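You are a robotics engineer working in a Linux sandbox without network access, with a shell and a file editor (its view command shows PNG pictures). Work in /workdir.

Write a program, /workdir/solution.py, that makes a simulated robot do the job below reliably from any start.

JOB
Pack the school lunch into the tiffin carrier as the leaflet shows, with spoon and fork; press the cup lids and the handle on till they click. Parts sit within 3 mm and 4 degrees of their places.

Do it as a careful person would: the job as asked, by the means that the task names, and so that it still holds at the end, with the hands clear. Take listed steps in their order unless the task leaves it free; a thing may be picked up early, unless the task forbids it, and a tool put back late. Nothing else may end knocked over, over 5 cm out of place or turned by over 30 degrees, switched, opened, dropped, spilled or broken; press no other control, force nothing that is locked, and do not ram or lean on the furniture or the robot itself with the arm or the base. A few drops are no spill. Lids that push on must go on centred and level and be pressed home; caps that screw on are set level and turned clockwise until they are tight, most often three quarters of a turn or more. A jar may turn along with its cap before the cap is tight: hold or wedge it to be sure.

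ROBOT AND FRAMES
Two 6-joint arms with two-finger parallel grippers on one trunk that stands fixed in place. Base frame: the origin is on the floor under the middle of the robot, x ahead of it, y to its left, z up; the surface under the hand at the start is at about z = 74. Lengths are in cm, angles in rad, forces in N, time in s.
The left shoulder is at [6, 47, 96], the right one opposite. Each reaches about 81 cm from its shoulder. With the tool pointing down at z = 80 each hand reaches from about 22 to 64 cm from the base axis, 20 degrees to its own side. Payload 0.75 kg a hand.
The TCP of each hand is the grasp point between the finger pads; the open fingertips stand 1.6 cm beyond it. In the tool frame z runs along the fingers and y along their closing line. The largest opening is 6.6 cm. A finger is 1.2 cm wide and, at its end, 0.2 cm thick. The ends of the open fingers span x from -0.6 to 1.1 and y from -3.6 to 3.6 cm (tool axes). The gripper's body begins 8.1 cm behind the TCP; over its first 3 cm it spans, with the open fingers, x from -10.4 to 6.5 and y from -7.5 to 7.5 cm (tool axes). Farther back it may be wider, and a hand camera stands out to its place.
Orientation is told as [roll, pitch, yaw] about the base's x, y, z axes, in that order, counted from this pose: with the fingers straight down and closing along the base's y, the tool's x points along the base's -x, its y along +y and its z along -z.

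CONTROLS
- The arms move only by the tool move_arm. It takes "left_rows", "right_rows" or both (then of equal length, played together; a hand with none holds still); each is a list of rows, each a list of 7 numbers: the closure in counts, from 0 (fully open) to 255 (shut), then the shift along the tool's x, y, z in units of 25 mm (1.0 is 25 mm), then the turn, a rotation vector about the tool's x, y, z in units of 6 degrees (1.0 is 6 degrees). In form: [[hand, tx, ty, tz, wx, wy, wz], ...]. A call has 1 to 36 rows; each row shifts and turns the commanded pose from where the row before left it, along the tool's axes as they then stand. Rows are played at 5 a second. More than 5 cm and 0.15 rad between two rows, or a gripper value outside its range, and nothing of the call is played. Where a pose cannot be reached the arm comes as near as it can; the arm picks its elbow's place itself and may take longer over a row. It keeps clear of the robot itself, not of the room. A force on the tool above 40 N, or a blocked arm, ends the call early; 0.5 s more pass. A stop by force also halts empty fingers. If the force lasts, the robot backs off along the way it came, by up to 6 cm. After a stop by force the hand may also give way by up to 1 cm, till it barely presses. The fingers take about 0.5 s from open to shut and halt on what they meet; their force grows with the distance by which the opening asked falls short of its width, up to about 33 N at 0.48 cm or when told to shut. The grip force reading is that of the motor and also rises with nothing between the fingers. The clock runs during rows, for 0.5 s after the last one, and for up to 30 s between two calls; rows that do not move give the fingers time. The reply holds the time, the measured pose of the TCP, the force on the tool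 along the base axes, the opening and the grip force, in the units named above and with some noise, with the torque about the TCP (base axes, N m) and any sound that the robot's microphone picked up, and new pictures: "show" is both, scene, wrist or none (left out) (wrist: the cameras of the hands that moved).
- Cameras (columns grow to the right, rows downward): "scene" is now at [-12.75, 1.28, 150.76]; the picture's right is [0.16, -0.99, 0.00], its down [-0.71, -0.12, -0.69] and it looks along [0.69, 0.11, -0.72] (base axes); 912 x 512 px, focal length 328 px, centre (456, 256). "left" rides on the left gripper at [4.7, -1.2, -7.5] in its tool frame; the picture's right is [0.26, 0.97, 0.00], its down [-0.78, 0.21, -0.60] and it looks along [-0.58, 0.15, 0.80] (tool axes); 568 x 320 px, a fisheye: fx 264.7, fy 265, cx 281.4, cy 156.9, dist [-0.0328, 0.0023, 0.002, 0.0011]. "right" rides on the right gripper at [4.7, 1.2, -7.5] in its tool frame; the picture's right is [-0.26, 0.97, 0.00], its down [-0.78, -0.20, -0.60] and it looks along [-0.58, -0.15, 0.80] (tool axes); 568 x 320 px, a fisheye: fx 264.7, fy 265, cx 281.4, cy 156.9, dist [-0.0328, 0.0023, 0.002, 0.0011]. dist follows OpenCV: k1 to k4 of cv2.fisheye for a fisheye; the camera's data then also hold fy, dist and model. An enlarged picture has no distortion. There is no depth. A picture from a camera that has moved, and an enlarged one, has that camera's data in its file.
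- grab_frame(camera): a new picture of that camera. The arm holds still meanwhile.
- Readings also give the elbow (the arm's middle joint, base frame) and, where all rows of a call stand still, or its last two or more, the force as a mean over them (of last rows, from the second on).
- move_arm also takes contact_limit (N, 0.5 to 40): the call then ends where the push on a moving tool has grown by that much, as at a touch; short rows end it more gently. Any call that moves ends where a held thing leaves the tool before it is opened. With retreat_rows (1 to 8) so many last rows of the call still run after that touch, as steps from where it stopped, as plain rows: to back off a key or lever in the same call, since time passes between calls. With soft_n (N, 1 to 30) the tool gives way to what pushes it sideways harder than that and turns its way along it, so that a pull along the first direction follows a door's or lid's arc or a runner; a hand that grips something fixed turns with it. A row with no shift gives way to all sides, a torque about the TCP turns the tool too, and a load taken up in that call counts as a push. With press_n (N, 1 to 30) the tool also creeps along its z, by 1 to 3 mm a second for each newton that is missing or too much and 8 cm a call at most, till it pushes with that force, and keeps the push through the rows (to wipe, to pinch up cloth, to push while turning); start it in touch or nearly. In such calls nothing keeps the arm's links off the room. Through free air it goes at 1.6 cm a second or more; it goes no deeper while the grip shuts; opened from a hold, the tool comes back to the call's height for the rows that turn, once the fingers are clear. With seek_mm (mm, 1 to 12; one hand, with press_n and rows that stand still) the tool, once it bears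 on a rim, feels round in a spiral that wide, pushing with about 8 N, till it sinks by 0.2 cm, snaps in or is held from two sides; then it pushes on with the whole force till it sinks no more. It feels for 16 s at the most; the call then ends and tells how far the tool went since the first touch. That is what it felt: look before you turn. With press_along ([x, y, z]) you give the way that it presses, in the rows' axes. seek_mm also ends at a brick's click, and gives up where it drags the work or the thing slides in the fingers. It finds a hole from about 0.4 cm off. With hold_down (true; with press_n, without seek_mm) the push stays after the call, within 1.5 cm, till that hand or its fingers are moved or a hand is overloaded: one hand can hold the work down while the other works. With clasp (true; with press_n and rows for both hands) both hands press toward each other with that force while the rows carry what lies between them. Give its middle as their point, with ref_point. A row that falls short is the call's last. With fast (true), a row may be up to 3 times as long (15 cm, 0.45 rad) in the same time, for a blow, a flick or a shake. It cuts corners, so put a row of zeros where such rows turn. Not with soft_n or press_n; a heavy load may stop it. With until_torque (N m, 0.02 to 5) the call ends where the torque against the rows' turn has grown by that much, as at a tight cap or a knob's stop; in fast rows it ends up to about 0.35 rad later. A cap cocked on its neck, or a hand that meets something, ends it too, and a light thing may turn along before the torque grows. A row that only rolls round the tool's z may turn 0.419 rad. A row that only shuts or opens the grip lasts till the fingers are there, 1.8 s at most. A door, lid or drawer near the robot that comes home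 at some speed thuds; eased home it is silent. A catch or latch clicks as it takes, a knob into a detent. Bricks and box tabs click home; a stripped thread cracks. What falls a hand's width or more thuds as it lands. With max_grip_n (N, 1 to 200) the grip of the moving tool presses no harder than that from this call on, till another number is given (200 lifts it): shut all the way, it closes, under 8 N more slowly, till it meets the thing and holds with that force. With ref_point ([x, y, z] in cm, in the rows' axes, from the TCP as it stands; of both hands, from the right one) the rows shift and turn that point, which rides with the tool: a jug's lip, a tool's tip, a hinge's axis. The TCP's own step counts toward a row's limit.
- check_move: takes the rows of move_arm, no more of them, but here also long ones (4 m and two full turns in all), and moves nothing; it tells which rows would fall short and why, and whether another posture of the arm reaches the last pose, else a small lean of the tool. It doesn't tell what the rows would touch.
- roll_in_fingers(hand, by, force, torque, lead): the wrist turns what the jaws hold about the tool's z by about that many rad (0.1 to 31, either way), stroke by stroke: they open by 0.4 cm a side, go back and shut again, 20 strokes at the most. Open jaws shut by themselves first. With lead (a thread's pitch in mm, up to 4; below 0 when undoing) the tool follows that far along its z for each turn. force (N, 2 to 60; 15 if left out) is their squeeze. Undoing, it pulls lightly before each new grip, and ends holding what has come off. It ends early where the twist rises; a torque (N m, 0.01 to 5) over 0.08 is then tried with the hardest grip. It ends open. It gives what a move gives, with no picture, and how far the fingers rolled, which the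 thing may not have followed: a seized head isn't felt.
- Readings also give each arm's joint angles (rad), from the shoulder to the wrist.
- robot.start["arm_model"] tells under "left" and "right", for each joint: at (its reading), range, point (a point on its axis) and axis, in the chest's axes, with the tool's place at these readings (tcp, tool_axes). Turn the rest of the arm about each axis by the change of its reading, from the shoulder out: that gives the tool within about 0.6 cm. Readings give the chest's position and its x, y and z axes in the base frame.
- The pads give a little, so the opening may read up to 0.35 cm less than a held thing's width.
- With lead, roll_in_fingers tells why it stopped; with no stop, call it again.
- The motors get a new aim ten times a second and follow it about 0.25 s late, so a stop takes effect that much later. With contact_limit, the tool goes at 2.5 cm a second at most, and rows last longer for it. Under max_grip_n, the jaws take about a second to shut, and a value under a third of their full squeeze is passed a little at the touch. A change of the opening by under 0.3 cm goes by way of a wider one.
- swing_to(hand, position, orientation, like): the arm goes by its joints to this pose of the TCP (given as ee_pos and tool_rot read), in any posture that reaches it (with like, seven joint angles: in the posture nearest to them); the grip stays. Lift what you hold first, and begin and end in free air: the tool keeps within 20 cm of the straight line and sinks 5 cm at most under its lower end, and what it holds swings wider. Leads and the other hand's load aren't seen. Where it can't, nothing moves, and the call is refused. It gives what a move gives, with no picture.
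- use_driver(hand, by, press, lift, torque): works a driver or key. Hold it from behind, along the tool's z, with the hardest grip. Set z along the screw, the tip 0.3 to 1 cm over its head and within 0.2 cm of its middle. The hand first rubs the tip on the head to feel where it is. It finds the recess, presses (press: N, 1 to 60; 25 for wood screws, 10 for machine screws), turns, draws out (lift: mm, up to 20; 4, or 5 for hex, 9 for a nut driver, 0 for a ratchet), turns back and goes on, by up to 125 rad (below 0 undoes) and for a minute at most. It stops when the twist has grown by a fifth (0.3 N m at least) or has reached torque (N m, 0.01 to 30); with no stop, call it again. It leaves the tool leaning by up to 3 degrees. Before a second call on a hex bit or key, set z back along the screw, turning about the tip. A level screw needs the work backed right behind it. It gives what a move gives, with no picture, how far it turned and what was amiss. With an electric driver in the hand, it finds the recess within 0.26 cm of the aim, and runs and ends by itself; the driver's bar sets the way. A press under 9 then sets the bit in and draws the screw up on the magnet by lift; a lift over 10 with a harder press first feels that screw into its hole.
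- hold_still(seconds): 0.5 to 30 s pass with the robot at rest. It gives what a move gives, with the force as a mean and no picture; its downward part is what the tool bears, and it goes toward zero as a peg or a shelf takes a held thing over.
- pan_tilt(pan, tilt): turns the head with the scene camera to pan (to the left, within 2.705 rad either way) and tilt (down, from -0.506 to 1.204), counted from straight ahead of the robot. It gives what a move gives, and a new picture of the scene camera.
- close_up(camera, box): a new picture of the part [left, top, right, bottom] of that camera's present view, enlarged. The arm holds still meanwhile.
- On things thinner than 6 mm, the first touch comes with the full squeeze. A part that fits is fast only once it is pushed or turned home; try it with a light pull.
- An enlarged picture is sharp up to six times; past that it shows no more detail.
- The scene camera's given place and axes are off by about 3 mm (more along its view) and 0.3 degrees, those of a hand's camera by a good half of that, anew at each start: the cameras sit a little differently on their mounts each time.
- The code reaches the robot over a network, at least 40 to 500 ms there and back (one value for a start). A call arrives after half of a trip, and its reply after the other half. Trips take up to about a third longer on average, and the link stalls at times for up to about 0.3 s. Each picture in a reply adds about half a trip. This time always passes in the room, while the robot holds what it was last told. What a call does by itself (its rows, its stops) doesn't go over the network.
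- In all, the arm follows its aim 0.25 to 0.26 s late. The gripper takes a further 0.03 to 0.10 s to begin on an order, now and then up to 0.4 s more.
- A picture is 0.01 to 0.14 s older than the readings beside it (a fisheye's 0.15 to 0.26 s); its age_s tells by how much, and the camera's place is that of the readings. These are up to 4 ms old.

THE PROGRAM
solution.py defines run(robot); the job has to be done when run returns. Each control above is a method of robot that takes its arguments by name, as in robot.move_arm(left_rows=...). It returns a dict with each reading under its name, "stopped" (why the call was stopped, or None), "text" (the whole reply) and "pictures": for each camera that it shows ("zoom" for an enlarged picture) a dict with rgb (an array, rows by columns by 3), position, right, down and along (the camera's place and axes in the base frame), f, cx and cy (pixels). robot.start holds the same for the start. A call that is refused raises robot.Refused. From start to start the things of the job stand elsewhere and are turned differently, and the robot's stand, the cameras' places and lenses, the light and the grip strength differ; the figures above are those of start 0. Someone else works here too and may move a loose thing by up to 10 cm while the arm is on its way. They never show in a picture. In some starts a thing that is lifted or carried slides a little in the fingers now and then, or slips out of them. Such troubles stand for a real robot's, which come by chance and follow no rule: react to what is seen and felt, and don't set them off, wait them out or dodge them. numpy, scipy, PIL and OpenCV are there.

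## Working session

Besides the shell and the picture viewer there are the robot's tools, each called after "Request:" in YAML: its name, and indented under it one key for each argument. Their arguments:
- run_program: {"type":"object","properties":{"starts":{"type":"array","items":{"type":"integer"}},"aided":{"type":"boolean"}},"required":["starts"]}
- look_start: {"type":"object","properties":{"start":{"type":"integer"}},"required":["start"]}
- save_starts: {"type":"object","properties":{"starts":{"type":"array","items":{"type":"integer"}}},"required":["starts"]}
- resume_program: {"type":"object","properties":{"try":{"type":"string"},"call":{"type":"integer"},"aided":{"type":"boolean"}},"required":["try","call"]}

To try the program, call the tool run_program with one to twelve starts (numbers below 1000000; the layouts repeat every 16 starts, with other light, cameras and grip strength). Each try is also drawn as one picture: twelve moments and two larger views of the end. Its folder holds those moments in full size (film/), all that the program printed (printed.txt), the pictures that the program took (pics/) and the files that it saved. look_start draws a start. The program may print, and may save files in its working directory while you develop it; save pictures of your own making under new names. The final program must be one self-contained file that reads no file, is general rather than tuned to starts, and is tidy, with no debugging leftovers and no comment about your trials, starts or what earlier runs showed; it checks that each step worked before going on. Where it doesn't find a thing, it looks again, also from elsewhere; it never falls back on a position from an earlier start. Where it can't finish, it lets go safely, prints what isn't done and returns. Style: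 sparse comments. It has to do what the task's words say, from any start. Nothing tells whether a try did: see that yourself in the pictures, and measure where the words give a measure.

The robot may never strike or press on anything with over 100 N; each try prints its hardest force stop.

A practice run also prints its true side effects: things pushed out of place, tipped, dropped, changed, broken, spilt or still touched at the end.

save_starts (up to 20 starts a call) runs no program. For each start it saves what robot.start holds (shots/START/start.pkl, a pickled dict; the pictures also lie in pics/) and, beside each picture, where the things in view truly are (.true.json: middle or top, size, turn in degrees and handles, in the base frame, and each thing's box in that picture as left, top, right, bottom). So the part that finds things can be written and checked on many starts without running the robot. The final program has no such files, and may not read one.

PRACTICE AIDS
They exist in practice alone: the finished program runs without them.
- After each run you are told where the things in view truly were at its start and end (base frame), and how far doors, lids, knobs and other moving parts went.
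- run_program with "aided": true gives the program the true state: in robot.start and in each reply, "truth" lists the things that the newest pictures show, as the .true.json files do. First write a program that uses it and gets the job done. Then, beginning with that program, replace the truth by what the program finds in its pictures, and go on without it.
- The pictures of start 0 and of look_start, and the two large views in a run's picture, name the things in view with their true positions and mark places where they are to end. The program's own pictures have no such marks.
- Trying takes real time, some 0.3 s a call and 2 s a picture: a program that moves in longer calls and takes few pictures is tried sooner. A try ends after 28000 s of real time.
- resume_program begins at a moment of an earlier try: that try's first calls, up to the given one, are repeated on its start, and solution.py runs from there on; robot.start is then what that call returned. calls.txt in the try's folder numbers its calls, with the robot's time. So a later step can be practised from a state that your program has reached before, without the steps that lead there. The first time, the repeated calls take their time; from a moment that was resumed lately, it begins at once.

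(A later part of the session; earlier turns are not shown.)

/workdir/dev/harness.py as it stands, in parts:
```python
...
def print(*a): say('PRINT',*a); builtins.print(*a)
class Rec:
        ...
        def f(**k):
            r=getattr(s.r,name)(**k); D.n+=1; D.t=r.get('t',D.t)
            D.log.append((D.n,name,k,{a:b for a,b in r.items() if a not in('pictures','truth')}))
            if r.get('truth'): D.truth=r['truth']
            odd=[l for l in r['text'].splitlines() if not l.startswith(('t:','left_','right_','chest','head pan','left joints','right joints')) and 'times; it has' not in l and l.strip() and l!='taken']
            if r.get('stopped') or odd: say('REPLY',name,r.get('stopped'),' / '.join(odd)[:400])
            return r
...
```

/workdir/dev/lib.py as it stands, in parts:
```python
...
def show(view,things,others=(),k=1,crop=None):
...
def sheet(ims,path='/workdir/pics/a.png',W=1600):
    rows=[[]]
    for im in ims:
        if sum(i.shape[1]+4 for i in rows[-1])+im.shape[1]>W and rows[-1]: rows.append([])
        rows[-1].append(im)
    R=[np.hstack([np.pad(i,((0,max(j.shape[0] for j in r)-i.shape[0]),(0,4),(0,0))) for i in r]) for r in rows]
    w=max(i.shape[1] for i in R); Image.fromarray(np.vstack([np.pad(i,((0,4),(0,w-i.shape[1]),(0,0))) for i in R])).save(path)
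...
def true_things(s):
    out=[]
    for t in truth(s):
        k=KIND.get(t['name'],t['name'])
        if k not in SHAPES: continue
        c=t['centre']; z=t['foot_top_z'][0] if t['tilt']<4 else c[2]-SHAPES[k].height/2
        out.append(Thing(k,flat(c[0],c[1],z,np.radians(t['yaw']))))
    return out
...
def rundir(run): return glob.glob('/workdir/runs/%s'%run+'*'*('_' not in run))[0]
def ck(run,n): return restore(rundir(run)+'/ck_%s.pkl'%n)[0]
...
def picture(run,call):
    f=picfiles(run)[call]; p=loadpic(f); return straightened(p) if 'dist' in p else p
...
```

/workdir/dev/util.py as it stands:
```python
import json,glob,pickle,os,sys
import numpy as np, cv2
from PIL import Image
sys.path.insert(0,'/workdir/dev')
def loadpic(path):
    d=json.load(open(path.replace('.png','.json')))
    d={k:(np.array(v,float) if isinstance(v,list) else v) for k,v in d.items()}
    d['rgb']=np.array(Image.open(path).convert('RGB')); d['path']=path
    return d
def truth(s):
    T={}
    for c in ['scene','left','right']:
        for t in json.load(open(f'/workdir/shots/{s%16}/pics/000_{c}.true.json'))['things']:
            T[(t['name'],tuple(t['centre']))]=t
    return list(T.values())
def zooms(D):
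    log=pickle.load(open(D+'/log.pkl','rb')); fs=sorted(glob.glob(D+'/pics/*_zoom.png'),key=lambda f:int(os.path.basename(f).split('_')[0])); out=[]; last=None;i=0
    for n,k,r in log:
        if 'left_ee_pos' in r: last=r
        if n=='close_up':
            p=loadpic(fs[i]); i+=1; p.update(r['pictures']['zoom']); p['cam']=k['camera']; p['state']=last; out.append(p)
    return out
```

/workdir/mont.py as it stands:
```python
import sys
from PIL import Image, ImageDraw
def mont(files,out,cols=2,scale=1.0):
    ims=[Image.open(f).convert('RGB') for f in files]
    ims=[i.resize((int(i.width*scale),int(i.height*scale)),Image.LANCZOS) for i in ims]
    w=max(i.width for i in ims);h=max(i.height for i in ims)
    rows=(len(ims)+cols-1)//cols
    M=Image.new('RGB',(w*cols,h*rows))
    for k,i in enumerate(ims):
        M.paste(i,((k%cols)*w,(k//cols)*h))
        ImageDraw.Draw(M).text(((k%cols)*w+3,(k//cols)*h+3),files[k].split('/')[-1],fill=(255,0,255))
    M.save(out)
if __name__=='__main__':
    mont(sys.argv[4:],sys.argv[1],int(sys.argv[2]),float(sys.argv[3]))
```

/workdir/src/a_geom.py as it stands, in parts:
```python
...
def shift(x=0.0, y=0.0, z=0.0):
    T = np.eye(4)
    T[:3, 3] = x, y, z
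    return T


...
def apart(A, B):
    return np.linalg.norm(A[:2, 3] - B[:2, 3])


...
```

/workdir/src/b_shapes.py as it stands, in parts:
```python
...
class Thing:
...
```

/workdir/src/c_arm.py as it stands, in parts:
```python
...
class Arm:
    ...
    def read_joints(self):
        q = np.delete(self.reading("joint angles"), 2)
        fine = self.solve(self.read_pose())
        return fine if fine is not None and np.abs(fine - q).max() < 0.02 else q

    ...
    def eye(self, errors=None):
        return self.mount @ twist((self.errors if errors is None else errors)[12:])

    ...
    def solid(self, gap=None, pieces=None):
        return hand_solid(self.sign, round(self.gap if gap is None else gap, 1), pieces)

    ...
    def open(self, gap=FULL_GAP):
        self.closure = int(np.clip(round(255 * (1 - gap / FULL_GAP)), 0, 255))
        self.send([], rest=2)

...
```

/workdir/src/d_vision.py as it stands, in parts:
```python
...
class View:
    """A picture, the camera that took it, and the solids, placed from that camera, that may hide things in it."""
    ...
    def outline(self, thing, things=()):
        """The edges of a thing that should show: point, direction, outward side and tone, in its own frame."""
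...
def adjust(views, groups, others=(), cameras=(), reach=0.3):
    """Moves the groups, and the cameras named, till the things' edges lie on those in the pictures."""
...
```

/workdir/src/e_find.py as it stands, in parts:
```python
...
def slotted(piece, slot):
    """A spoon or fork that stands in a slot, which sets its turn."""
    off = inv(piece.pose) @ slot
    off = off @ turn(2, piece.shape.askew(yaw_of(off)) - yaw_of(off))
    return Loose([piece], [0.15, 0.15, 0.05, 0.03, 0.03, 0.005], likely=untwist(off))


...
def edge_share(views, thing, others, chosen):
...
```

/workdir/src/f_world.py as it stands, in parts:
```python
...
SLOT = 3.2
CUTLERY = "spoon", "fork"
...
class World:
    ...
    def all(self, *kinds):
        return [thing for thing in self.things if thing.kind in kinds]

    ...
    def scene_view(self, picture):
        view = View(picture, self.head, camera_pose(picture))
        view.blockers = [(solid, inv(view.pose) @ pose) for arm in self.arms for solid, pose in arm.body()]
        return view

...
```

```bash
cd /workdir; awk '/TAKE left spoon/{p=1} p' runs/022_start2/log.txt | grep -v -E "TRUTH|CHECKP" | head -32 | cut -c1-260; echo; awk '/TAKE left spoon/{p=1} p' runs/022_start3/log.txt | grep -v -E "TRUTH|CHECKP" | head -42 | cut -c1-260
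```

```text
 677 1199.9 TAKE left spoon [ 41.39 -10.6   74.59] lean 45 w 2.8/4.6
 681 1207.5   fit f0681 cam [0.06 0.07 -0.01 | -0.2 -0.0 0.1] frame 0.67/69 [-0.10 -0.04 0.00 | -0.0 0.0 -0.4] stand 0.75/145 [-0.00 -0.03 0.00 | -0.0 -0.0 -0.2] tray 1.00/39 [-0.02 -0.00 -0.00 | 0.0 -0.0 0.1] spoon 0.59/258 [-0.02 0.03 -0.02 | 0.8 -0.0 0.0] f
 683 1207.5   fit f0683 cam [0.01 -0.09 -0.04 | 0.1 -0.0 -0.0] spoon 0.52/254 [-0.01 -0.02 0.02 | 0.2 0.1 -0.2]
 684 1210.2   settle True 1 [-0.02 0.04 0.06 | 0.1 0.3 -0.2]
 685 1212.3   move z11.9 [0.01 0.10 0.01 | -0.0 0.3 0.1] F [-8.6, 11.8, 1.8]
 685 1212.3   settle True 0 [0.01 0.10 0.01 | -0.0 0.3 0.1]
 686 1214.0   shut 2.05 32.7
 686 1214.0 PRINT Trying again: the spoon is not between the fingers.
 688 1217.3   move z14.3 [-0.02 0.10 0.25 | 0.0 0.0 0.2] F [9.8, -12.7, -3.0]
 689 1218.6   move z14.3 [-0.05 0.05 0.26 | 0.0 0.0 0.1] F [10.0, -11.1, -3.1]
 689 1218.6 TAKE left spoon [ 41.39 -10.63  74.59] lean 45 w 2.8/4.6
 693 1228.0   fit f0693 cam [-0.02 -0.14 -0.03 | 0.1 -0.0 0.0] frame 0.66/70 [-0.06 0.03 0.00 | 0.0 -0.0 1.7] stand 0.80/90 [-0.01 0.02 0.00 | 0.0 0.0 0.1] tray 1.00/38 [-0.01 0.00 0.00 | -0.0 0.0 0.1] spoon 0.69/219 [-0.05 -0.14 0.02 | -0.8 0.2 0.0] fork 0.55
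 695 1228.0   fit f0695 cam [0.02 -0.04 -0.02 | 0.0 0.0 -0.0] spoon 0.60/221 [-0.00 0.05 0.00 | 0.5 0.1 0.1]
 695 1228.0   settle True 0 [-0.11 -0.01 0.09 | 0.0 -0.2 0.1]
 696 1231.8   move z12.4 [-0.18 -0.00 -0.14 | 0.2 -0.1 -0.0] F [-10.0, 12.4, 1.1]
 699 1235.1   settle False 3 [-0.08 0.03 -0.13 | -0.0 -0.1 -0.0]
 700 1236.8   shut 2.02 32.6
 700 1236.8 PRINT Trying again: the spoon is not between the fingers.
 702 1240.1   move z14.7 [0.03 0.02 0.40 | -0.3 0.0 0.0] F [10.6, -13.8, -2.1]
 703 1241.4   move z14.7 [-0.10 0.02 0.32 | -0.1 -0.1 -0.2] F [8.7, -11.1, -3.1]
 703 1241.4 TAKE left spoon [ 41.48 -10.68  74.61] lean 75 w 2.8/4.6
 708 1252.6   fit f0708 cam [0.08 -0.03 0.07 | 0.1 0.0 -0.0] frame 0.64/72 [0.24 -0.29 -0.00 | -0.0 0.0 -1.3] stand 0.79/146 [0.02 0.01 -0.01 | -0.0 -0.0 0.1] tray 1.00/42 [0.02 -0.00 0.00 | -0.0 0.0 -0.1] spoon 0.72/241 [0.08 0.23 -0.00 | 1.5 -1.1 -0.0] fork 
 710 1252.6   fit f0710 cam [-0.06 0.08 -0.00 | -0.1 -0.1 0.0] spoon 0.61/245 [-0.02 -0.10 -0.01 | -0.3 0.1 0.2]
 713 1257.6   settle True 3 [0.01 0.06 -0.13 | -0.1 0.4 -0.3]
 714 1259.7   move z11.5 [0.09 0.31 -0.23 | 0.3 0.0 0.1] F [-6.9, 8.2, 3.1]
 717 1263.0   settle False 3 [-0.10 0.00 -0.19 | 0.2 -0.2 0.3]
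 718 1264.6   shut 2.06 33.6
 718 1264.6 PRINT Trying again: the spoon is not between the fingers.
 720 1268.0   move z12.5 [-0.09 0.06 -0.05 | 0.1 0.1 0.5] F [7.3, -9.0, -5.6]
 721 1269.3   move z12.5 [0.16 0.14 0.00 | 0.3 -0.5 0.0] F [5.2, -3.5, -5.4]
 721 1269.3 TAKE left spoon [ 41.35 -10.63  74.6 ] lean 75 w 2.8/4.6
 725 1278.7   fit f0725 cam [-0.08 -0.03 -0.02 | 0.0 -0.0 -0.0] frame 0.64/45 [-0.05 0.20 0.00 | -0.0 -0.0 -0.0] stand 0.80/85 [-0.01 -0.01 0.01 | 0.0 0.0 -0.1] tray 1.00/44 [-0.00 0.00 -0.00 | 0.0 -0.0 0.0] spoon 0.66/189 [-0.03 -0.16 -0.01 | -1.3 0.0 -0.0] f

 649 1240.2 TAKE left spoon [34.37 -7.98 74.58] lean 30 w 2.8/4.6
 653 1247.8   fit f0653 cam [0.04 -0.03 0.01 | 0.1 0.1 -0.1] frame 0.84/31 [-0.17 0.25 0.00 | -0.0 -0.0 -0.0] stand 0.62/112 [-0.01 -0.19 0.01 | -0.0 -0.0 -2.0] tray 1.00/45 [0.01 -0.01 -0.00 | -0.0 0.0 -0.1] spoon 0.63/303 [-0.03 -0.09 0.00 | -0.4 0.1 0.0] fo
 655 1247.8   fit f0655 cam [0.04 -0.04 0.01 | 0.0 0.1 0.0] spoon 0.64/306 [-0.03 -0.10 0.05 | -0.8 0.1 -1.8]
 657 1251.5   settle True 2 [0.02 0.04 0.02 | -0.2 -0.3 0.2]
 658 1253.6   move z12.2 [0.01 -0.07 -0.12 | -0.0 -0.0 0.3] F [-5.8, 9.9, 1.3]
 658 1253.6   settle True 0 [0.01 -0.07 -0.12 | -0.0 -0.0 0.3]
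 659 1255.3   shut 2.63 33.0
 660 1257.5   move z18.7 [0.10 -0.07 -0.00 | -0.0 -0.2 -0.1] F [0.2, -0.8, -4.6]
 662 1257.5   fit f0662 cam [0.07 -0.08 0.18 | 0.2 0.1 -0.0] spoon 0.71/364 [-0.20 -0.08 0.40 | -0.3 1.5 -0.0]
 662 1257.5   fit f0662 cam [0.03 -0.09 0.02 | 0.1 0.0 0.1] spoon 0.73/344 [0.03 -0.04 1.03 | -1.6 0.7 0.0]
 662 1257.5   grip off [0.53 -0.21 -1.14 | 1.2 1.7 1.0] gap 2.63
 662 1257.5 PUT spoon [53.14 30.04 82.5 ] way 0.00 (-0.7, -3, 0.4) 0
 666 1271.4   fit f0666 cam [-0.04 -0.04 0.07 | -0.1 0.1 0.0] spoon 0.60/404 [0.01 0.33 0.27 | -0.8 -1.2 0.0] frame 0.71/381 [0.16 -0.23 0.00 | 0.0 0.0 0.2]
 667 1273.5   move z24.6 [0.03 -0.12 0.03 | -0.1 -0.1 0.0] F [2.0, -0.6, -1.7]
 668 1274.6   settle True 1 [-0.03 0.10 0.11 | 0.4 0.1 0.2]
 669 1276.7   move z24.2 [0.20 0.06 -0.03 | -0.1 -0.6 0.4] F [-14.2, 6.3, -2.6]
 670 1277.7   settle True 1 [-0.06 0.08 0.03 | -0.0 0.0 0.5]
 671 1279.0   move z23.8 [-0.00 -0.05 0.23 | -0.0 -0.2 -0.0] F [-6.1, 4.0, -0.9]
 671 1279.0   settle True 0 [0.03 -0.05 0.23 | -0.0 -0.2 -0.0]
 673 1279.0   fit f0673 cam [0.01 -0.07 0.01 | 0.2 0.0 -0.0] spoon 0.55/386 [-0.07 0.01 0.05 | 0.1 -0.4 -0.0] frame 0.28/282 [-0.06 -0.11 -0.00 | 0.0 0.0 -2.6]
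 673 1279.0   fit f0673 cam [-0.08 -0.35 -0.06 | 0.6 -0.0 0.1] spoon 0.46/321 [-0.29 -0.05 -0.08 | 2.5 -1.4 -0.0] frame 0.56/312 [-0.11 0.73 0.00 | -0.0 -0.0 -5.7]
 673 1279.0   fit f0673 cam [0.02 -0.40 -0.03 | 0.2 0.0 -0.0] spoon 0.50/223 [0.38 -0.43 2.53 | -14.0 -4.9 -0.0] frame 0.60/240 [-0.00 0.21 0.00 | -0.0 0.0 -1.6]
 673 1279.0 PRINT Trying again: the spoon has slid in the fingers.
 674 1282.2   move z24.2 [-0.01 -0.13 0.09 | 0.1 -0.4 -0.2] F [-12.4, 7.1, -4.1]
 674 1282.2 PUT spoon [51. 39. 74.] way 0.00 () 0
 677 1290.6   fit f0677 cam [-0.13 0.00 0.00 | -0.0 -0.1 0.0] frame 0.60/346 [-0.04 0.09 0.00 | 0.0 0.0 -0.4] stand 0.76/91 [0.07 0.07 -0.01 | 0.0 0.0 2.7] tray 1.00/165 [-0.06 -0.01 -0.01 | -0.0 0.0 0.1] fork 0.58/91 [-0.03 0.05 0.02 | -2.6 0.4 -1.9]
 679 1290.6   fit f0679 cam [0.04 0.14 -0.20 | -0.2 -0.0 -0.1] spoon 0.40/381 [-0.18 0.40 -0.46 | 4.9 6.5 -0.0]
 679 1290.6   fit f0679 cam [0.18 0.07 0.04 | -0.0 0.1 0.0] spoon 0.45/328 [-0.21 0.71 -2.81 | -0.7 -0.8 0.0]
 679 1290.6   fit f0679 cam [-0.20 -0.13 -0.04 | 0.1 -0.1 -0.0] spoon 0.17/292 [-0.20 0.53 0.74 | 5.9 8.8 0.0]
 679 1290.6 PRINT Trying again: the spoon is not in the fingers.
 680 1290.6 FIND spoon True [46.01 38.82 78.75] -> [66.39 31.01 74.  ]
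 680 1290.6 TAKE left spoon [66.39 31.01 74.  ] lean 30 w 2.8/4.6
 684 1301.2   fit f0684 cam [-0.06 -0.05 0.08 | 0.0 -0.1 0.0] frame 0.63/365 [-0.04 0.09 0.00 | 0.0 0.0 0.2] stand 0.76/91 [0.00 -0.00 -0.00 | -0.0 -0.0 0.0] tray 1.00/130 [0.01 -0.01 -0.01 | -0.0 0.0 -0.1] spoon 0.16/229 [-0.07 -0.05 -0.00 | -0.0 -0.0 0.6] fo
 686 1301.2   fit f0686 cam [-0.00 -0.00 -0.00 | 0.0 -0.0 -0.0] spoon 0.12/220 [0.05 0.00 0.00 | -0.0 0.0 0.8]
 686 1301.2 PRINT Trying again: the spoon is not where it was.
 688 1305.2   move z14.3 [0.01 -0.01 -0.11 | 0.1 -0.0 -0.1] F [-14.2, 1.1, 0.7]
 689 1305.2 FIND spoon True [66.39 31.01 74.  ] -> [69.92 25.91 74.  ]
 689 1305.2 TAKE left spoon [69.92 25.91 74.  ] lean 75 w 2.8/3.3
 693 1318.6   fit f0693 cam [-0.05 -0.01 0.00 | 0.0 -0.0 0.0] frame 0.63/271 [-0.03 0.07 -0.00 | 0.0 0.0 -0.4] stand 0.76/91 [-0.00 -0.00 0.00 | -0.0 0.0 -0.0] tray 0.99/130 [-0.00 -0.02 0.00 | 0.0 -0.0 -0.0] spoon 0.50/284 [0.18 0.08 0.01 | -0.0 0.0 -5.4] for
 693 1318.6 PRINT Trying again: a straight move is out of reach.
 694 1320.7 PRINT Stopping: the spoon is out of reach
 695 1327.2 PRINT left: ['spoon', 'fork']
```

```bash
cd /workdir; python3 mont.py pics/a.png 1 0.95 runs/022_start3/f0662.jpg runs/022_start3/f0666.jpg runs/022_start3/f0673.jpg
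```

```text
(no output)
```

View /workdir/pics/a.png

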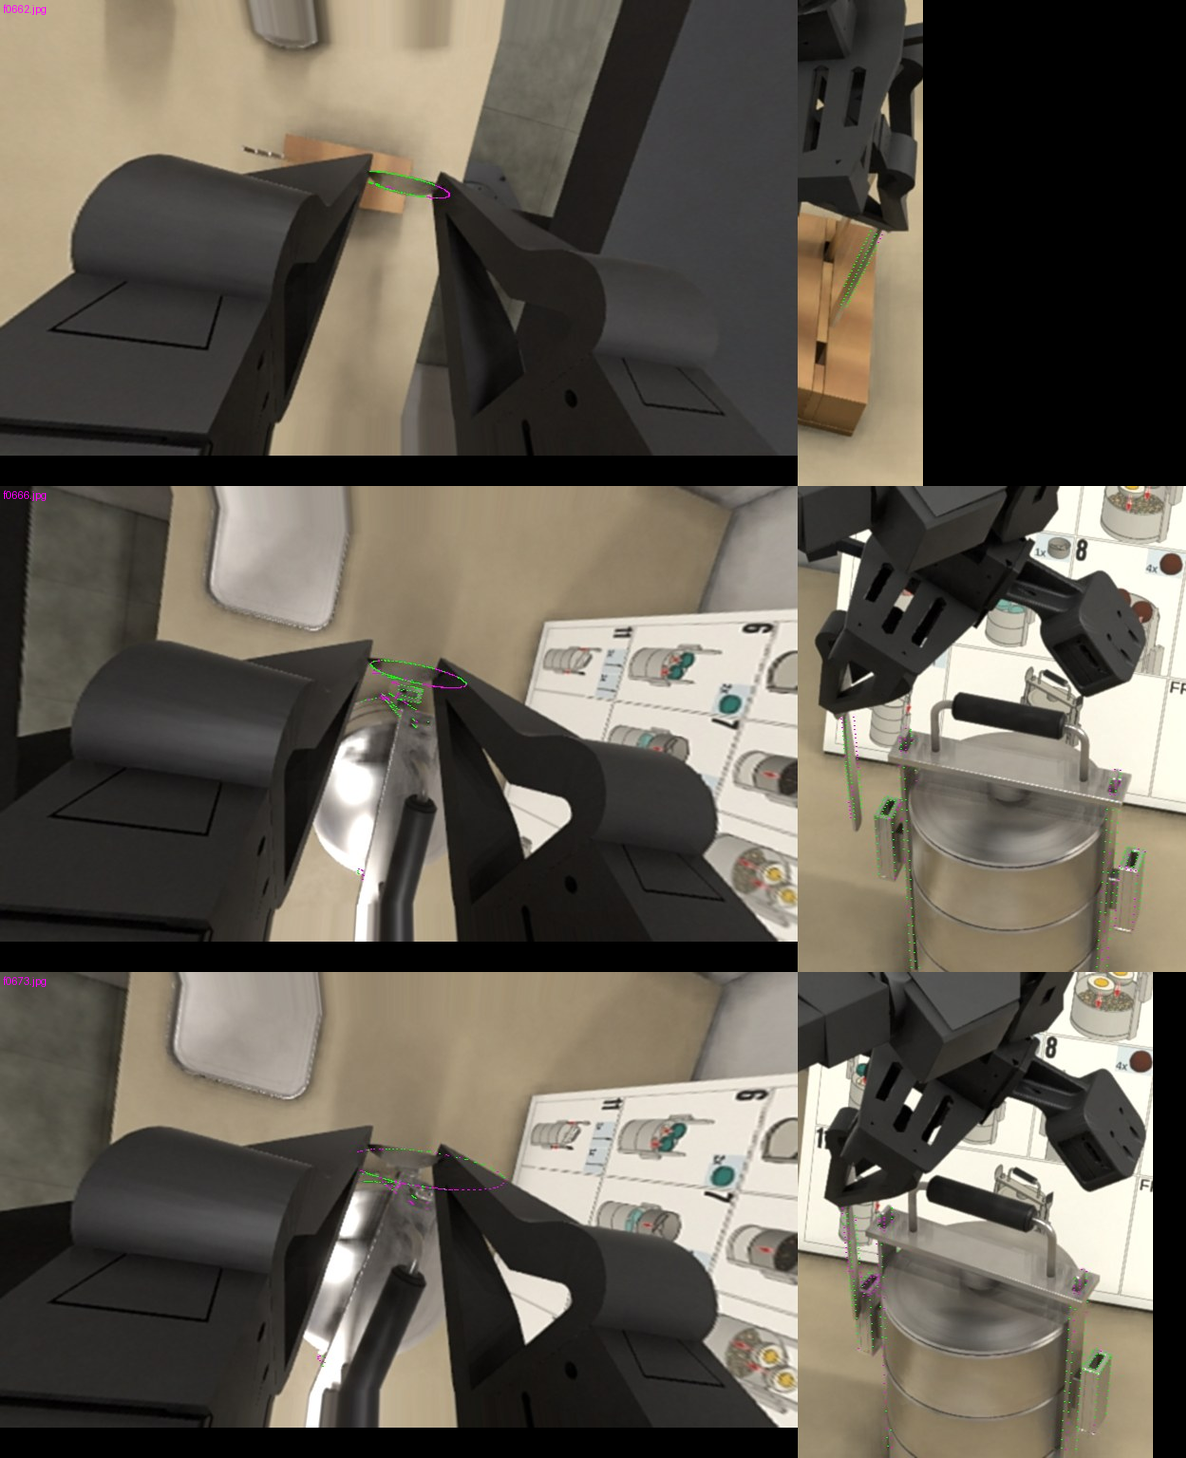

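```bash
cd /workdir/dev; export OMP_NUM_THREADS=1 OPENBLAS_NUM_THREADS=1; cat >> lib.py <<'EOF'
def logof(run): return pickle.load(open(rundir(run)+'/log.pkl','rb'))
def begin_views(run):
    n=min(int(f.split('_')[-1][:-4]) for f in glob.glob(rundir(run)+'/ck_*')); J=ck(run,n); W=J.world; V=[]; now=J.link.now
    for c,name,k,r in logof(run):
        if c>n: break
        if 'left_ee_pos' in r: J.link.now=r
        if name=='pan_tilt': pass
        elif name=='close_up' and not V: V.append(W.scene_view(picture(run,c)))
        elif name=='grab_frame':
            a=J.arms[k['camera']=='right']; V.append(View(picture(run,c),a,a.read_joints(),[(a.solid(pieces=3),inv(a.eye()))]))
    J.link.now=now
    return J,V
EOF
cat > t55.py <<'EOF'
from lib import *
for run in sys.argv[1:]:
    J,V=begin_views(run); W=J.world; stand=W.all('stand')[0]; s=int(run.split('start')[1])
    T={t.kind:t for t in true_things(s)}; others=[t for t in W.things if t.kind not in CUTLERY]; ims=[]
    for side in (-1,1):
        pair=[Thing(kind, stand.pose @ shift(0, side * y, 0.6)) for kind, y in zip(CUTLERY, (SLOT, -SLOT))]
        right=apart(pair[0].pose,T['spoon'].pose)<3
        groups=[slotted(p,p.pose) for p in pair]; adjust(V,groups,others,reach=.5)
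        print(run,'RIGHT' if right else 'wrong',['%.2f/%d'%(g.support,g.count) for g in groups],'head',['%.2f'%edge_share(V,p,others+pair,lambda m:m[:,2]>9) for p in pair],' '.join('%.2f'%np.mean([edge_share([v],p,others+pair,lambda m:m[:,2]>9) for p in pair]) for v in V))
        if right: ims=[show(v,pair,others,2,30) for v in V if len(v.outline(pair[0],others))>10]
    if len(sys.argv)==2: sheet([i for i in ims if i.shape[0]<600 and i.shape[1]<900])
EOF
python3 t55.py 020_start0 020_start5 020_start8 022_start1 022_start3 022_start4 022_start7 022_start11; python3 t55.py 022_start2
```

```text
020_start0 wrong ['0.55/836', '0.63/385'] head ['0.59', '0.43'] 0.62 0.25 0.47 0.00 0.10 0.00 0.00 0.00 0.00 0.46 0.00 0.33
020_start0 RIGHT ['0.75/575', '0.69/483'] head ['0.81', '0.69'] 0.81 0.34 0.72 0.00 0.45 0.00 0.00 0.00 0.00 0.57 0.00 0.17
020_start5 wrong ['0.70/653', '0.64/582'] head ['0.77', '0.45'] 0.74 0.57 0.40 0.00 0.36 0.00 0.00 0.00 0.00 0.29 0.00 0.55
020_start5 RIGHT ['0.76/690', '0.65/537'] head ['0.87', '0.74'] 0.92 0.60 0.80 0.00 0.73 0.00 0.00 0.00 0.00 0.66 0.00 0.68
020_start8 wrong ['0.62/661', '0.51/441'] head ['0.66', '0.42'] 0.65 0.60 0.09 0.00 0.28 0.00 0.00 0.00 0.00 0.36 0.00 0.12
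020_start8 RIGHT ['0.68/718', '0.63/430'] head ['0.81', '0.69'] 0.73 0.79 0.46 0.00 0.68 0.00 0.00 0.00 0.00 0.72 0.00 0.32
022_start1 wrong ['0.77/798', '0.58/496'] head ['0.88', '0.36'] 0.71 0.44 0.49 0.00 0.29 0.00 0.00 0.00 0.00 0.47 0.00 0.12
022_start1 RIGHT ['0.76/651', '0.73/525'] head ['0.90', '0.81'] 0.93 0.46 0.77 0.00 0.82 0.25 0.00 0.00 0.00 0.70 0.00 0.44
022_start3 wrong ['0.67/641', '0.54/461'] head ['0.70', '0.41'] 0.76 0.62 0.03 0.00 0.06 0.00 0.00 0.00 0.00 0.59 0.00 0.19
022_start3 RIGHT ['0.68/695', '0.70/433'] head ['0.80', '0.72'] 0.81 0.76 0.48 0.00 0.52 0.00 0.00 0.00 0.00 0.77 0.00 0.41
022_start4 wrong ['0.61/662', '0.49/517'] head ['0.70', '0.26'] 0.44 0.48 0.41 0.00 0.23 0.07 0.00 0.00 0.00 0.44 0.00 0.14
022_start4 RIGHT ['0.73/499', '0.69/500'] head ['0.90', '0.79'] 0.84 0.90 0.94 0.00 0.58 0.45 0.00 0.00 0.00 0.82 0.00 0.45
022_start7 wrong ['0.60/735', '0.52/434'] head ['0.74', '0.33'] 0.66 0.53 0.40 0.00 0.13 0.00 0.00 0.00 0.00 0.45 0.00 0.33
022_start7 RIGHT ['0.73/459', '0.69/476'] head ['0.91', '0.75'] 0.82 0.47 0.78 0.00 0.82 0.00 0.00 0.00 0.00 0.68 0.00 0.00
022_start11 wrong ['0.72/650', '0.55/563'] head ['0.80', '0.36'] 0.71 0.58 0.09 0.00 0.19 0.00 0.00 0.00 0.00 0.33 0.00 0.47
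022_start11 RIGHT ['0.67/739', '0.74/409'] head ['0.86', '0.73'] 0.90 0.72 0.48 0.00 0.66 0.00 0.00 0.00 0.00 0.65 0.00 0.52
022_start2 wrong ['0.61/720', '0.41/525'] head ['0.66', '0.28'] 0.64 0.50 0.15 0.00 0.00 0.38 0.00 0.00 0.00 0.36 0.00 0.70
022_start2 RIGHT ['0.38/772', '0.59/609'] head ['0.33', '0.61'] 0.47 0.47 0.17 0.00 0.00 0.43 0.00 0.00 0.00 0.72 0.00 0.51
```

View /workdir/pics/a.png

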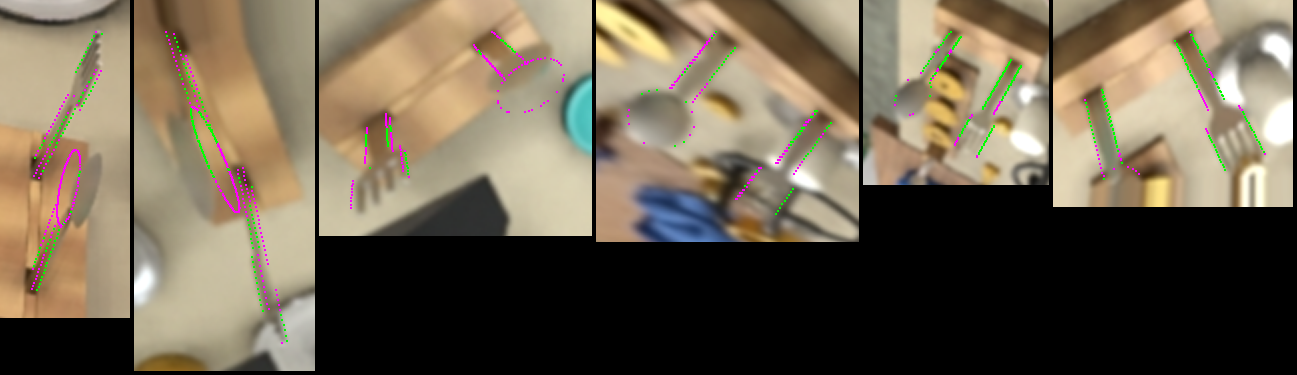

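```bash
cd /workdir; grep -E "TAKE|PUT|PRINT|FIND" runs/022_start7/log.txt | sed -n '1,14p' | cut -c1-150;  grep -E "PRINT|FIND" runs/022_start7/log.txt | sed -n '5,30p' | cut -c1-150; awk '/TAKE left spoon/{p=1} p' runs/022_start7/log.txt | grep -E "fit|PUT|TAKE|grip|lower|PRINT" | head -30 | cut -c1-200; echo; awk '/TAKE right lid/{p=1} p' runs/022_start1/log.txt | grep -v -E "TRUTH|CHECKP" | head -22 | cut -c1-200
```

```text
  27   78.1 TAKE left noodle tin [56.26 39.83 74.  ] lean 0 w 0.3/2.1
  40  118.0 PUT noodle tin [54.79 22.79 74.38] way 5.41 (0, -5, 8) 0
  64  151.8 TAKE left egg [35.03 49.06 74.16] lean 41 w 5.1/6.6
  76  175.9 PUT egg [57.22 22.72 77.18] way 0.00 () 0
  95  211.9 TAKE left egg [33.57 32.61 73.97] lean 10 w 5.1/6.6
 108  232.6 PUT egg [52.3  22.69 77.18] way 3.14 () 0
 121  248.2 TAKE left handle [44.54 21.79 74.02] lean 0 w 1.6/3.4
 133  270.5 PUT handle [54. 40. 74.] way 3.14 () 0
 141  287.4 TAKE left plain tin [60.17 53.71 74.  ] lean 0 w 0.3/2.1
 154  306.9 PUT plain tin [54.78 22.72 79.38] way 6.11 (0, -5, 0.4) 0
 170  354.3 TAKE right sauce cup [ 34.86 -17.3   74.  ] lean 0 w 4.4/6.2
 182  369.6 PUT sauce cup [33.  1. 74.] way 2.09 () 0
 192  394.3 TAKE left sauce cup [33.  1. 74.] lean 17 w 4.4/6.2
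 204  416.0 PUT sauce cup [54.78 19.94 80.18] way 3.32 () 0
 538 1043.9 FIND frame True [74.   24.78 73.98] -> [75.2  22.78 73.98]
 538 1043.9 PRINT Trying again: something has been moved.
 542 1055.6 FIND frame True [75.2  22.78 73.98] -> [64.   19.58 73.98]
 542 1055.6 PRINT Trying again: something has been moved.
 557 1084.0 PRINT Trying again: the frame is not where it was.
 558 1084.0 FIND frame True [62.94 18.82 73.98] -> [54.94 22.42 73.98]
 562 1099.1 PRINT Trying again: the frame is not where it was.
 563 1099.1 FIND frame True [55.69 22.39 73.98] -> [54.89 22.79 73.98]
 575 1115.8 PRINT Trying again: the spoon has slid in the fingers.
 579 1121.2 PRINT Trying again: the spoon has slid in the fingers.
 588 1131.7 PRINT Trying again: the frame is not where it was.
 590 1134.9 FIND frame True [55.67 22.57 73.98] -> [55.27 22.57 73.98]
 669 1240.3 PRINT left: []
 524  993.6 TAKE left spoon [31.31 -9.28 74.6 ] lean 30 w 2.8/4.6
 528 1002.1   fit f0528 cam [-0.00 -0.15 -0.04 | 0.1 0.0 -0.0] frame 0.27/30 [-0.11 -0.03 -0.00 | 0.0 -0.0 0.7] stand 0.81/95 [-0.01 -0.06 0.01 | -0.0 0.0 0.0] tray 1.00/28 [0.02 0.02 0.02 | 0.0 -0.0 
 528 1002.1 PRINT Trying again: something has been moved.
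 528 1002.1 TAKE left spoon [31.35 -9.31 74.6 ] lean 30 w 2.8/4.6
 533 1029.4   fit f0533 cam [0.07 -0.08 0.17 | 0.0 0.1 -0.1] frame 0.29/217 [-0.01 -0.18 0.00 | 0.0 0.0 0.2] stand 0.59/104 [-0.02 -0.09 0.01 | 0.0 0.0 -1.6] tray 1.00/32 [0.00 0.00 -0.00 | 0.0 -0.0 0
 533 1029.4 PRINT Trying again: something has been moved.
 533 1029.4 TAKE left spoon [31.51 -9.33 74.62] lean 30 w 2.8/4.6
 538 1043.9   fit f0538 cam [-0.02 -0.12 -0.05 | 0.1 -0.0 -0.0] frame 0.36/159 [-0.06 -0.15 -0.00 | -0.0 -0.0 0.3] stand 0.80/93 [0.02 0.08 -0.01 | -0.0 0.0 1.6] tray 1.00/29 [-0.00 -0.00 -0.00 | -0.0
 538 1043.9 PRINT Trying again: something has been moved.
 538 1043.9 TAKE left spoon [31.3  -9.29 74.61] lean 65 w 2.8/4.6
 542 1055.6   fit f0542 cam [-0.01 0.07 0.15 | 0.1 0.0 0.0] frame 0.26/196 [-0.17 -0.12 -0.00 | -0.0 -0.0 1.0] stand 0.75/105 [0.01 0.08 -0.02 | 0.0 -0.0 -0.1] tray 1.00/52 [0.02 0.00 0.00 | 0.0 -0.0 
 542 1055.6 PRINT Trying again: something has been moved.
 542 1055.6 TAKE left spoon [31.31 -9.3  74.66] lean 30 w 2.8/4.6
 546 1064.5   fit f0546 cam [0.06 -0.07 0.14 | -0.0 0.1 -0.1] frame 0.47/38 [0.01 0.05 0.00 | 0.0 -0.0 0.8] stand 0.61/106 [-0.02 -0.14 0.02 | -0.0 0.0 -1.4] tray 1.00/33 [-0.02 0.00 -0.00 | -0.0 0.0 
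 548 1064.5   fit f0548 cam [0.06 -0.03 0.03 | 0.1 0.1 0.0] spoon 0.67/301 [0.02 0.02 0.03 | -0.3 -0.2 -1.3]
 553 1072.2   fit f0553 cam [0.01 -0.08 0.17 | 0.1 0.0 0.0] spoon 0.76/328 [0.06 -0.05 0.40 | 1.0 0.6 -0.0]
 553 1072.2   fit f0553 cam [0.01 -0.05 0.01 | 0.1 0.0 0.0] spoon 0.72/330 [0.03 0.00 0.62 | 2.4 -0.5 -0.0]
 553 1072.2   grip off [0.27 -0.19 -0.93 | -3.3 0.1 -2.1] gap 2.62
 553 1072.2 PUT spoon [57.33 15.94 82.48] way 3.14 (-1.8, 0, 0.4) 0
 557 1084.0   fit f0557 cam [0.12 -0.03 -0.05 | -0.0 0.3 0.1] spoon 0.66/352 [-0.11 0.23 -0.12 | -2.2 1.0 0.0] frame 0.18/217 [-0.32 0.08 -0.00 | -0.0 -0.0 -0.4]
 557 1084.0   fit f0557 cam [0.15 0.03 -0.03 | -0.1 0.0 -0.0] spoon 0.66/369 [0.05 0.13 -0.10 | -0.8 0.7 -0.0] frame 0.33/186 [-0.97 -0.28 -0.00 | -0.0 -0.0 -4.1]
 557 1084.0   fit f0557 cam [-0.05 0.04 0.00 | 0.0 -0.1 -0.1] spoon 0.55/366 [0.04 0.20 -0.07 | -3.0 1.2 -0.0] frame 0.34/196 [-0.90 -2.02 -0.00 | -0.0 0.0 -19.4]
 557 1084.0 PRINT Trying again: the frame is not where it was.
 558 1084.0 PUT spoon [52.38 15.27 82.48] way 0.00 (-0.7, 3, 0.4) 0.6
 562 1099.1   fit f0562 cam [0.08 -0.02 0.09 | -0.1 0.0 0.1] spoon 0.65/427 [-0.00 -0.24 0.15 | 0.6 0.6 0.0] frame 0.35/165 [-0.09 -0.13 0.00 | 0.0 -0.0 -0.2]
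 562 1099.1   fit f0562 cam [-0.01 -0.05 0.05 | -0.1 -0.0 0.0] spoon 0.62/427 [-0.01 -0.12 0.13 | 0.2 -0.1 0.0] frame 0.26/170 [0.32 -0.58 0.00 | 0.0 -0.0 0.2]
 562 1099.1   fit f0562 cam [0.01 -0.14 0.03 | 0.1 0.1 0.0] spoon 0.61/425 [-0.11 0.00 0.02 | -0.7 0.1 0.0] frame 0.31/185 [0.72 -1.66 -0.00 | 0.0 -0.0 -1.4]
 562 1099.1 PRINT Trying again: the frame is not where it was.
 563 1099.1 PUT spoon [55.31 15.2  82.48] way 0.00 (-0.7, 3, 0.4) 0
 566 1106.0   fit f0566 cam [-0.02 0.24 0.09 | -0.2 -0.0 0.0] spoon 0.70/394 [0.27 0.07 0.08 | 1.7 -0.2 0.0] frame 0.76/254 [0.02 0.01 0.00 | -0.0 -0.0 -2.0]

 469  891.1 TAKE right lid [ 58.1 -11.6  74. ] lean 30 w 2.6/4.4
 473  897.2   fit f0473 cam [-0.12 -0.19 0.24 | 0.2 -0.1 -0.0]
 474  899.2   move z6.2 [-0.08 0.01 0.06 | -0.3 0.3 -0.2] F [0.8, 0.8, 1.9]
 476  899.2   fit f0476 cam [-0.00 -0.00 0.09 | 0.1 -0.0 -0.0] lid 0.79/135 [0.02 -0.00 -0.03 | -0.0 -0.0 0.0]
 476  899.2   settle True 0 [-0.13 0.01 0.08 | -0.2 0.2 -0.2]
 477  901.5   move z3.4 [-0.03 -0.06 0.03 | -0.2 0.1 -0.0] F [-8.9, -6.4, 2.5]
 477  901.5   settle True 0 [-0.03 -0.06 0.03 | -0.2 0.1 -0.0]
 478  903.1   shut 2.51 28.6
 479  905.3   move z9.9 [-0.05 -0.02 0.62 | 0.3 -0.3 -0.1] F [0.3, 0.2, -5.8]
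 481  905.3   fit f0481 cam [-0.03 0.01 -0.01 | 0.0 0.0 0.0] lid 0.76/105 [-0.13 0.07 -0.01 | 0.6 -0.4 -0.3]
 481  905.3   grip off [0.05 0.09 -0.09 | 0.5 -0.2 -0.2] gap 2.51
 481  905.3 PUT lid [39. 12. 74.] way 0.87 () 0
 482  907.9 REPLY move_arm stopped in row 7 (right hand): the held thing left the tool; the commanded pose is now the measured one stopped in row 7 (right hand): the held thing left the tool; the comm
 482  907.9 PRINT Trying again: the right arm was stopped: stopped in row 7 (right hand): the held thing left the tool; the commanded pose is now the measured one.
 485  913.5 FIND lid True [51.04  1.1  84.5 ] -> [57.22 -9.83 74.  ]
 485  913.5 TAKE right lid [57.22 -9.83 74.  ] lean 30 w 2.6/4.4
 489  925.1   fit f0489 cam [-0.11 -0.14 0.23 | 0.2 -0.1 -0.0]
 490  927.0   move z6.2 [-0.08 0.06 -0.08 | -0.2 0.2 -0.0] F [1.1, 0.8, 3.4]
 492  927.0   fit f0492 cam [-0.01 -0.03 0.08 | 0.1 -0.0 -0.0] lid 0.76/127 [-0.01 0.00 -0.02 | 0.0 -0.0 0.0]
 493  928.4   settle True 1 [-0.01 0.04 0.04 | -0.1 -0.3 -0.2]
 494  930.4   move z3.4 [0.14 0.04 0.28 | 0.1 -0.1 -0.1] F [-7.2, -6.5, 3.0]
 496  932.3   settle True 2 [0.04 0.05 0.11 | -0.1 0.2 0.2]
```

```bash
cd /workdir; ls; wc -l src/*.py
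```

```text
build.py
dev
mont.py
pics
runs
shots
solution.py
src
start0
   103 src/a_geom.py
   258 src/b_shapes.py
   276 src/c_arm.py
   277 src/d_vision.py
   175 src/e_find.py
   163 src/f_world.py
   296 src/g_plan.py
   539 src/h_job.py
  2087 total
Joints stick-slip (~0.7mm scatter); no injected noise. Fine-correct with the wrist joints only.
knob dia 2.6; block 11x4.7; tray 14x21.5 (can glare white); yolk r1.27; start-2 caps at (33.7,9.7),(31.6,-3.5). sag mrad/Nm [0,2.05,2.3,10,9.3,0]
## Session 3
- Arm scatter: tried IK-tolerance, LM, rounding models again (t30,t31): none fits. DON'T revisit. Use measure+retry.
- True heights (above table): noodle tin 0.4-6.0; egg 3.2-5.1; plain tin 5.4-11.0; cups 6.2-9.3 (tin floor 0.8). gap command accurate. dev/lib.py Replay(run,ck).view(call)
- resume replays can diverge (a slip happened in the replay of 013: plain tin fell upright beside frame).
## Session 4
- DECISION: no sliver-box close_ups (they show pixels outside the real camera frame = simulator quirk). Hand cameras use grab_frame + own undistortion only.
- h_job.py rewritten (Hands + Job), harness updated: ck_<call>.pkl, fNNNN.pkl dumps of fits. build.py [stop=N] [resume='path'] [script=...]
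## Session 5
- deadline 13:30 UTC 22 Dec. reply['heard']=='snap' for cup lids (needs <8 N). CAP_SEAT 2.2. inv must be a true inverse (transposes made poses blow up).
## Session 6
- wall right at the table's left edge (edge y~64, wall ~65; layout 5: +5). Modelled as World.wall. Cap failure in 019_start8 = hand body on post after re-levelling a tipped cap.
```

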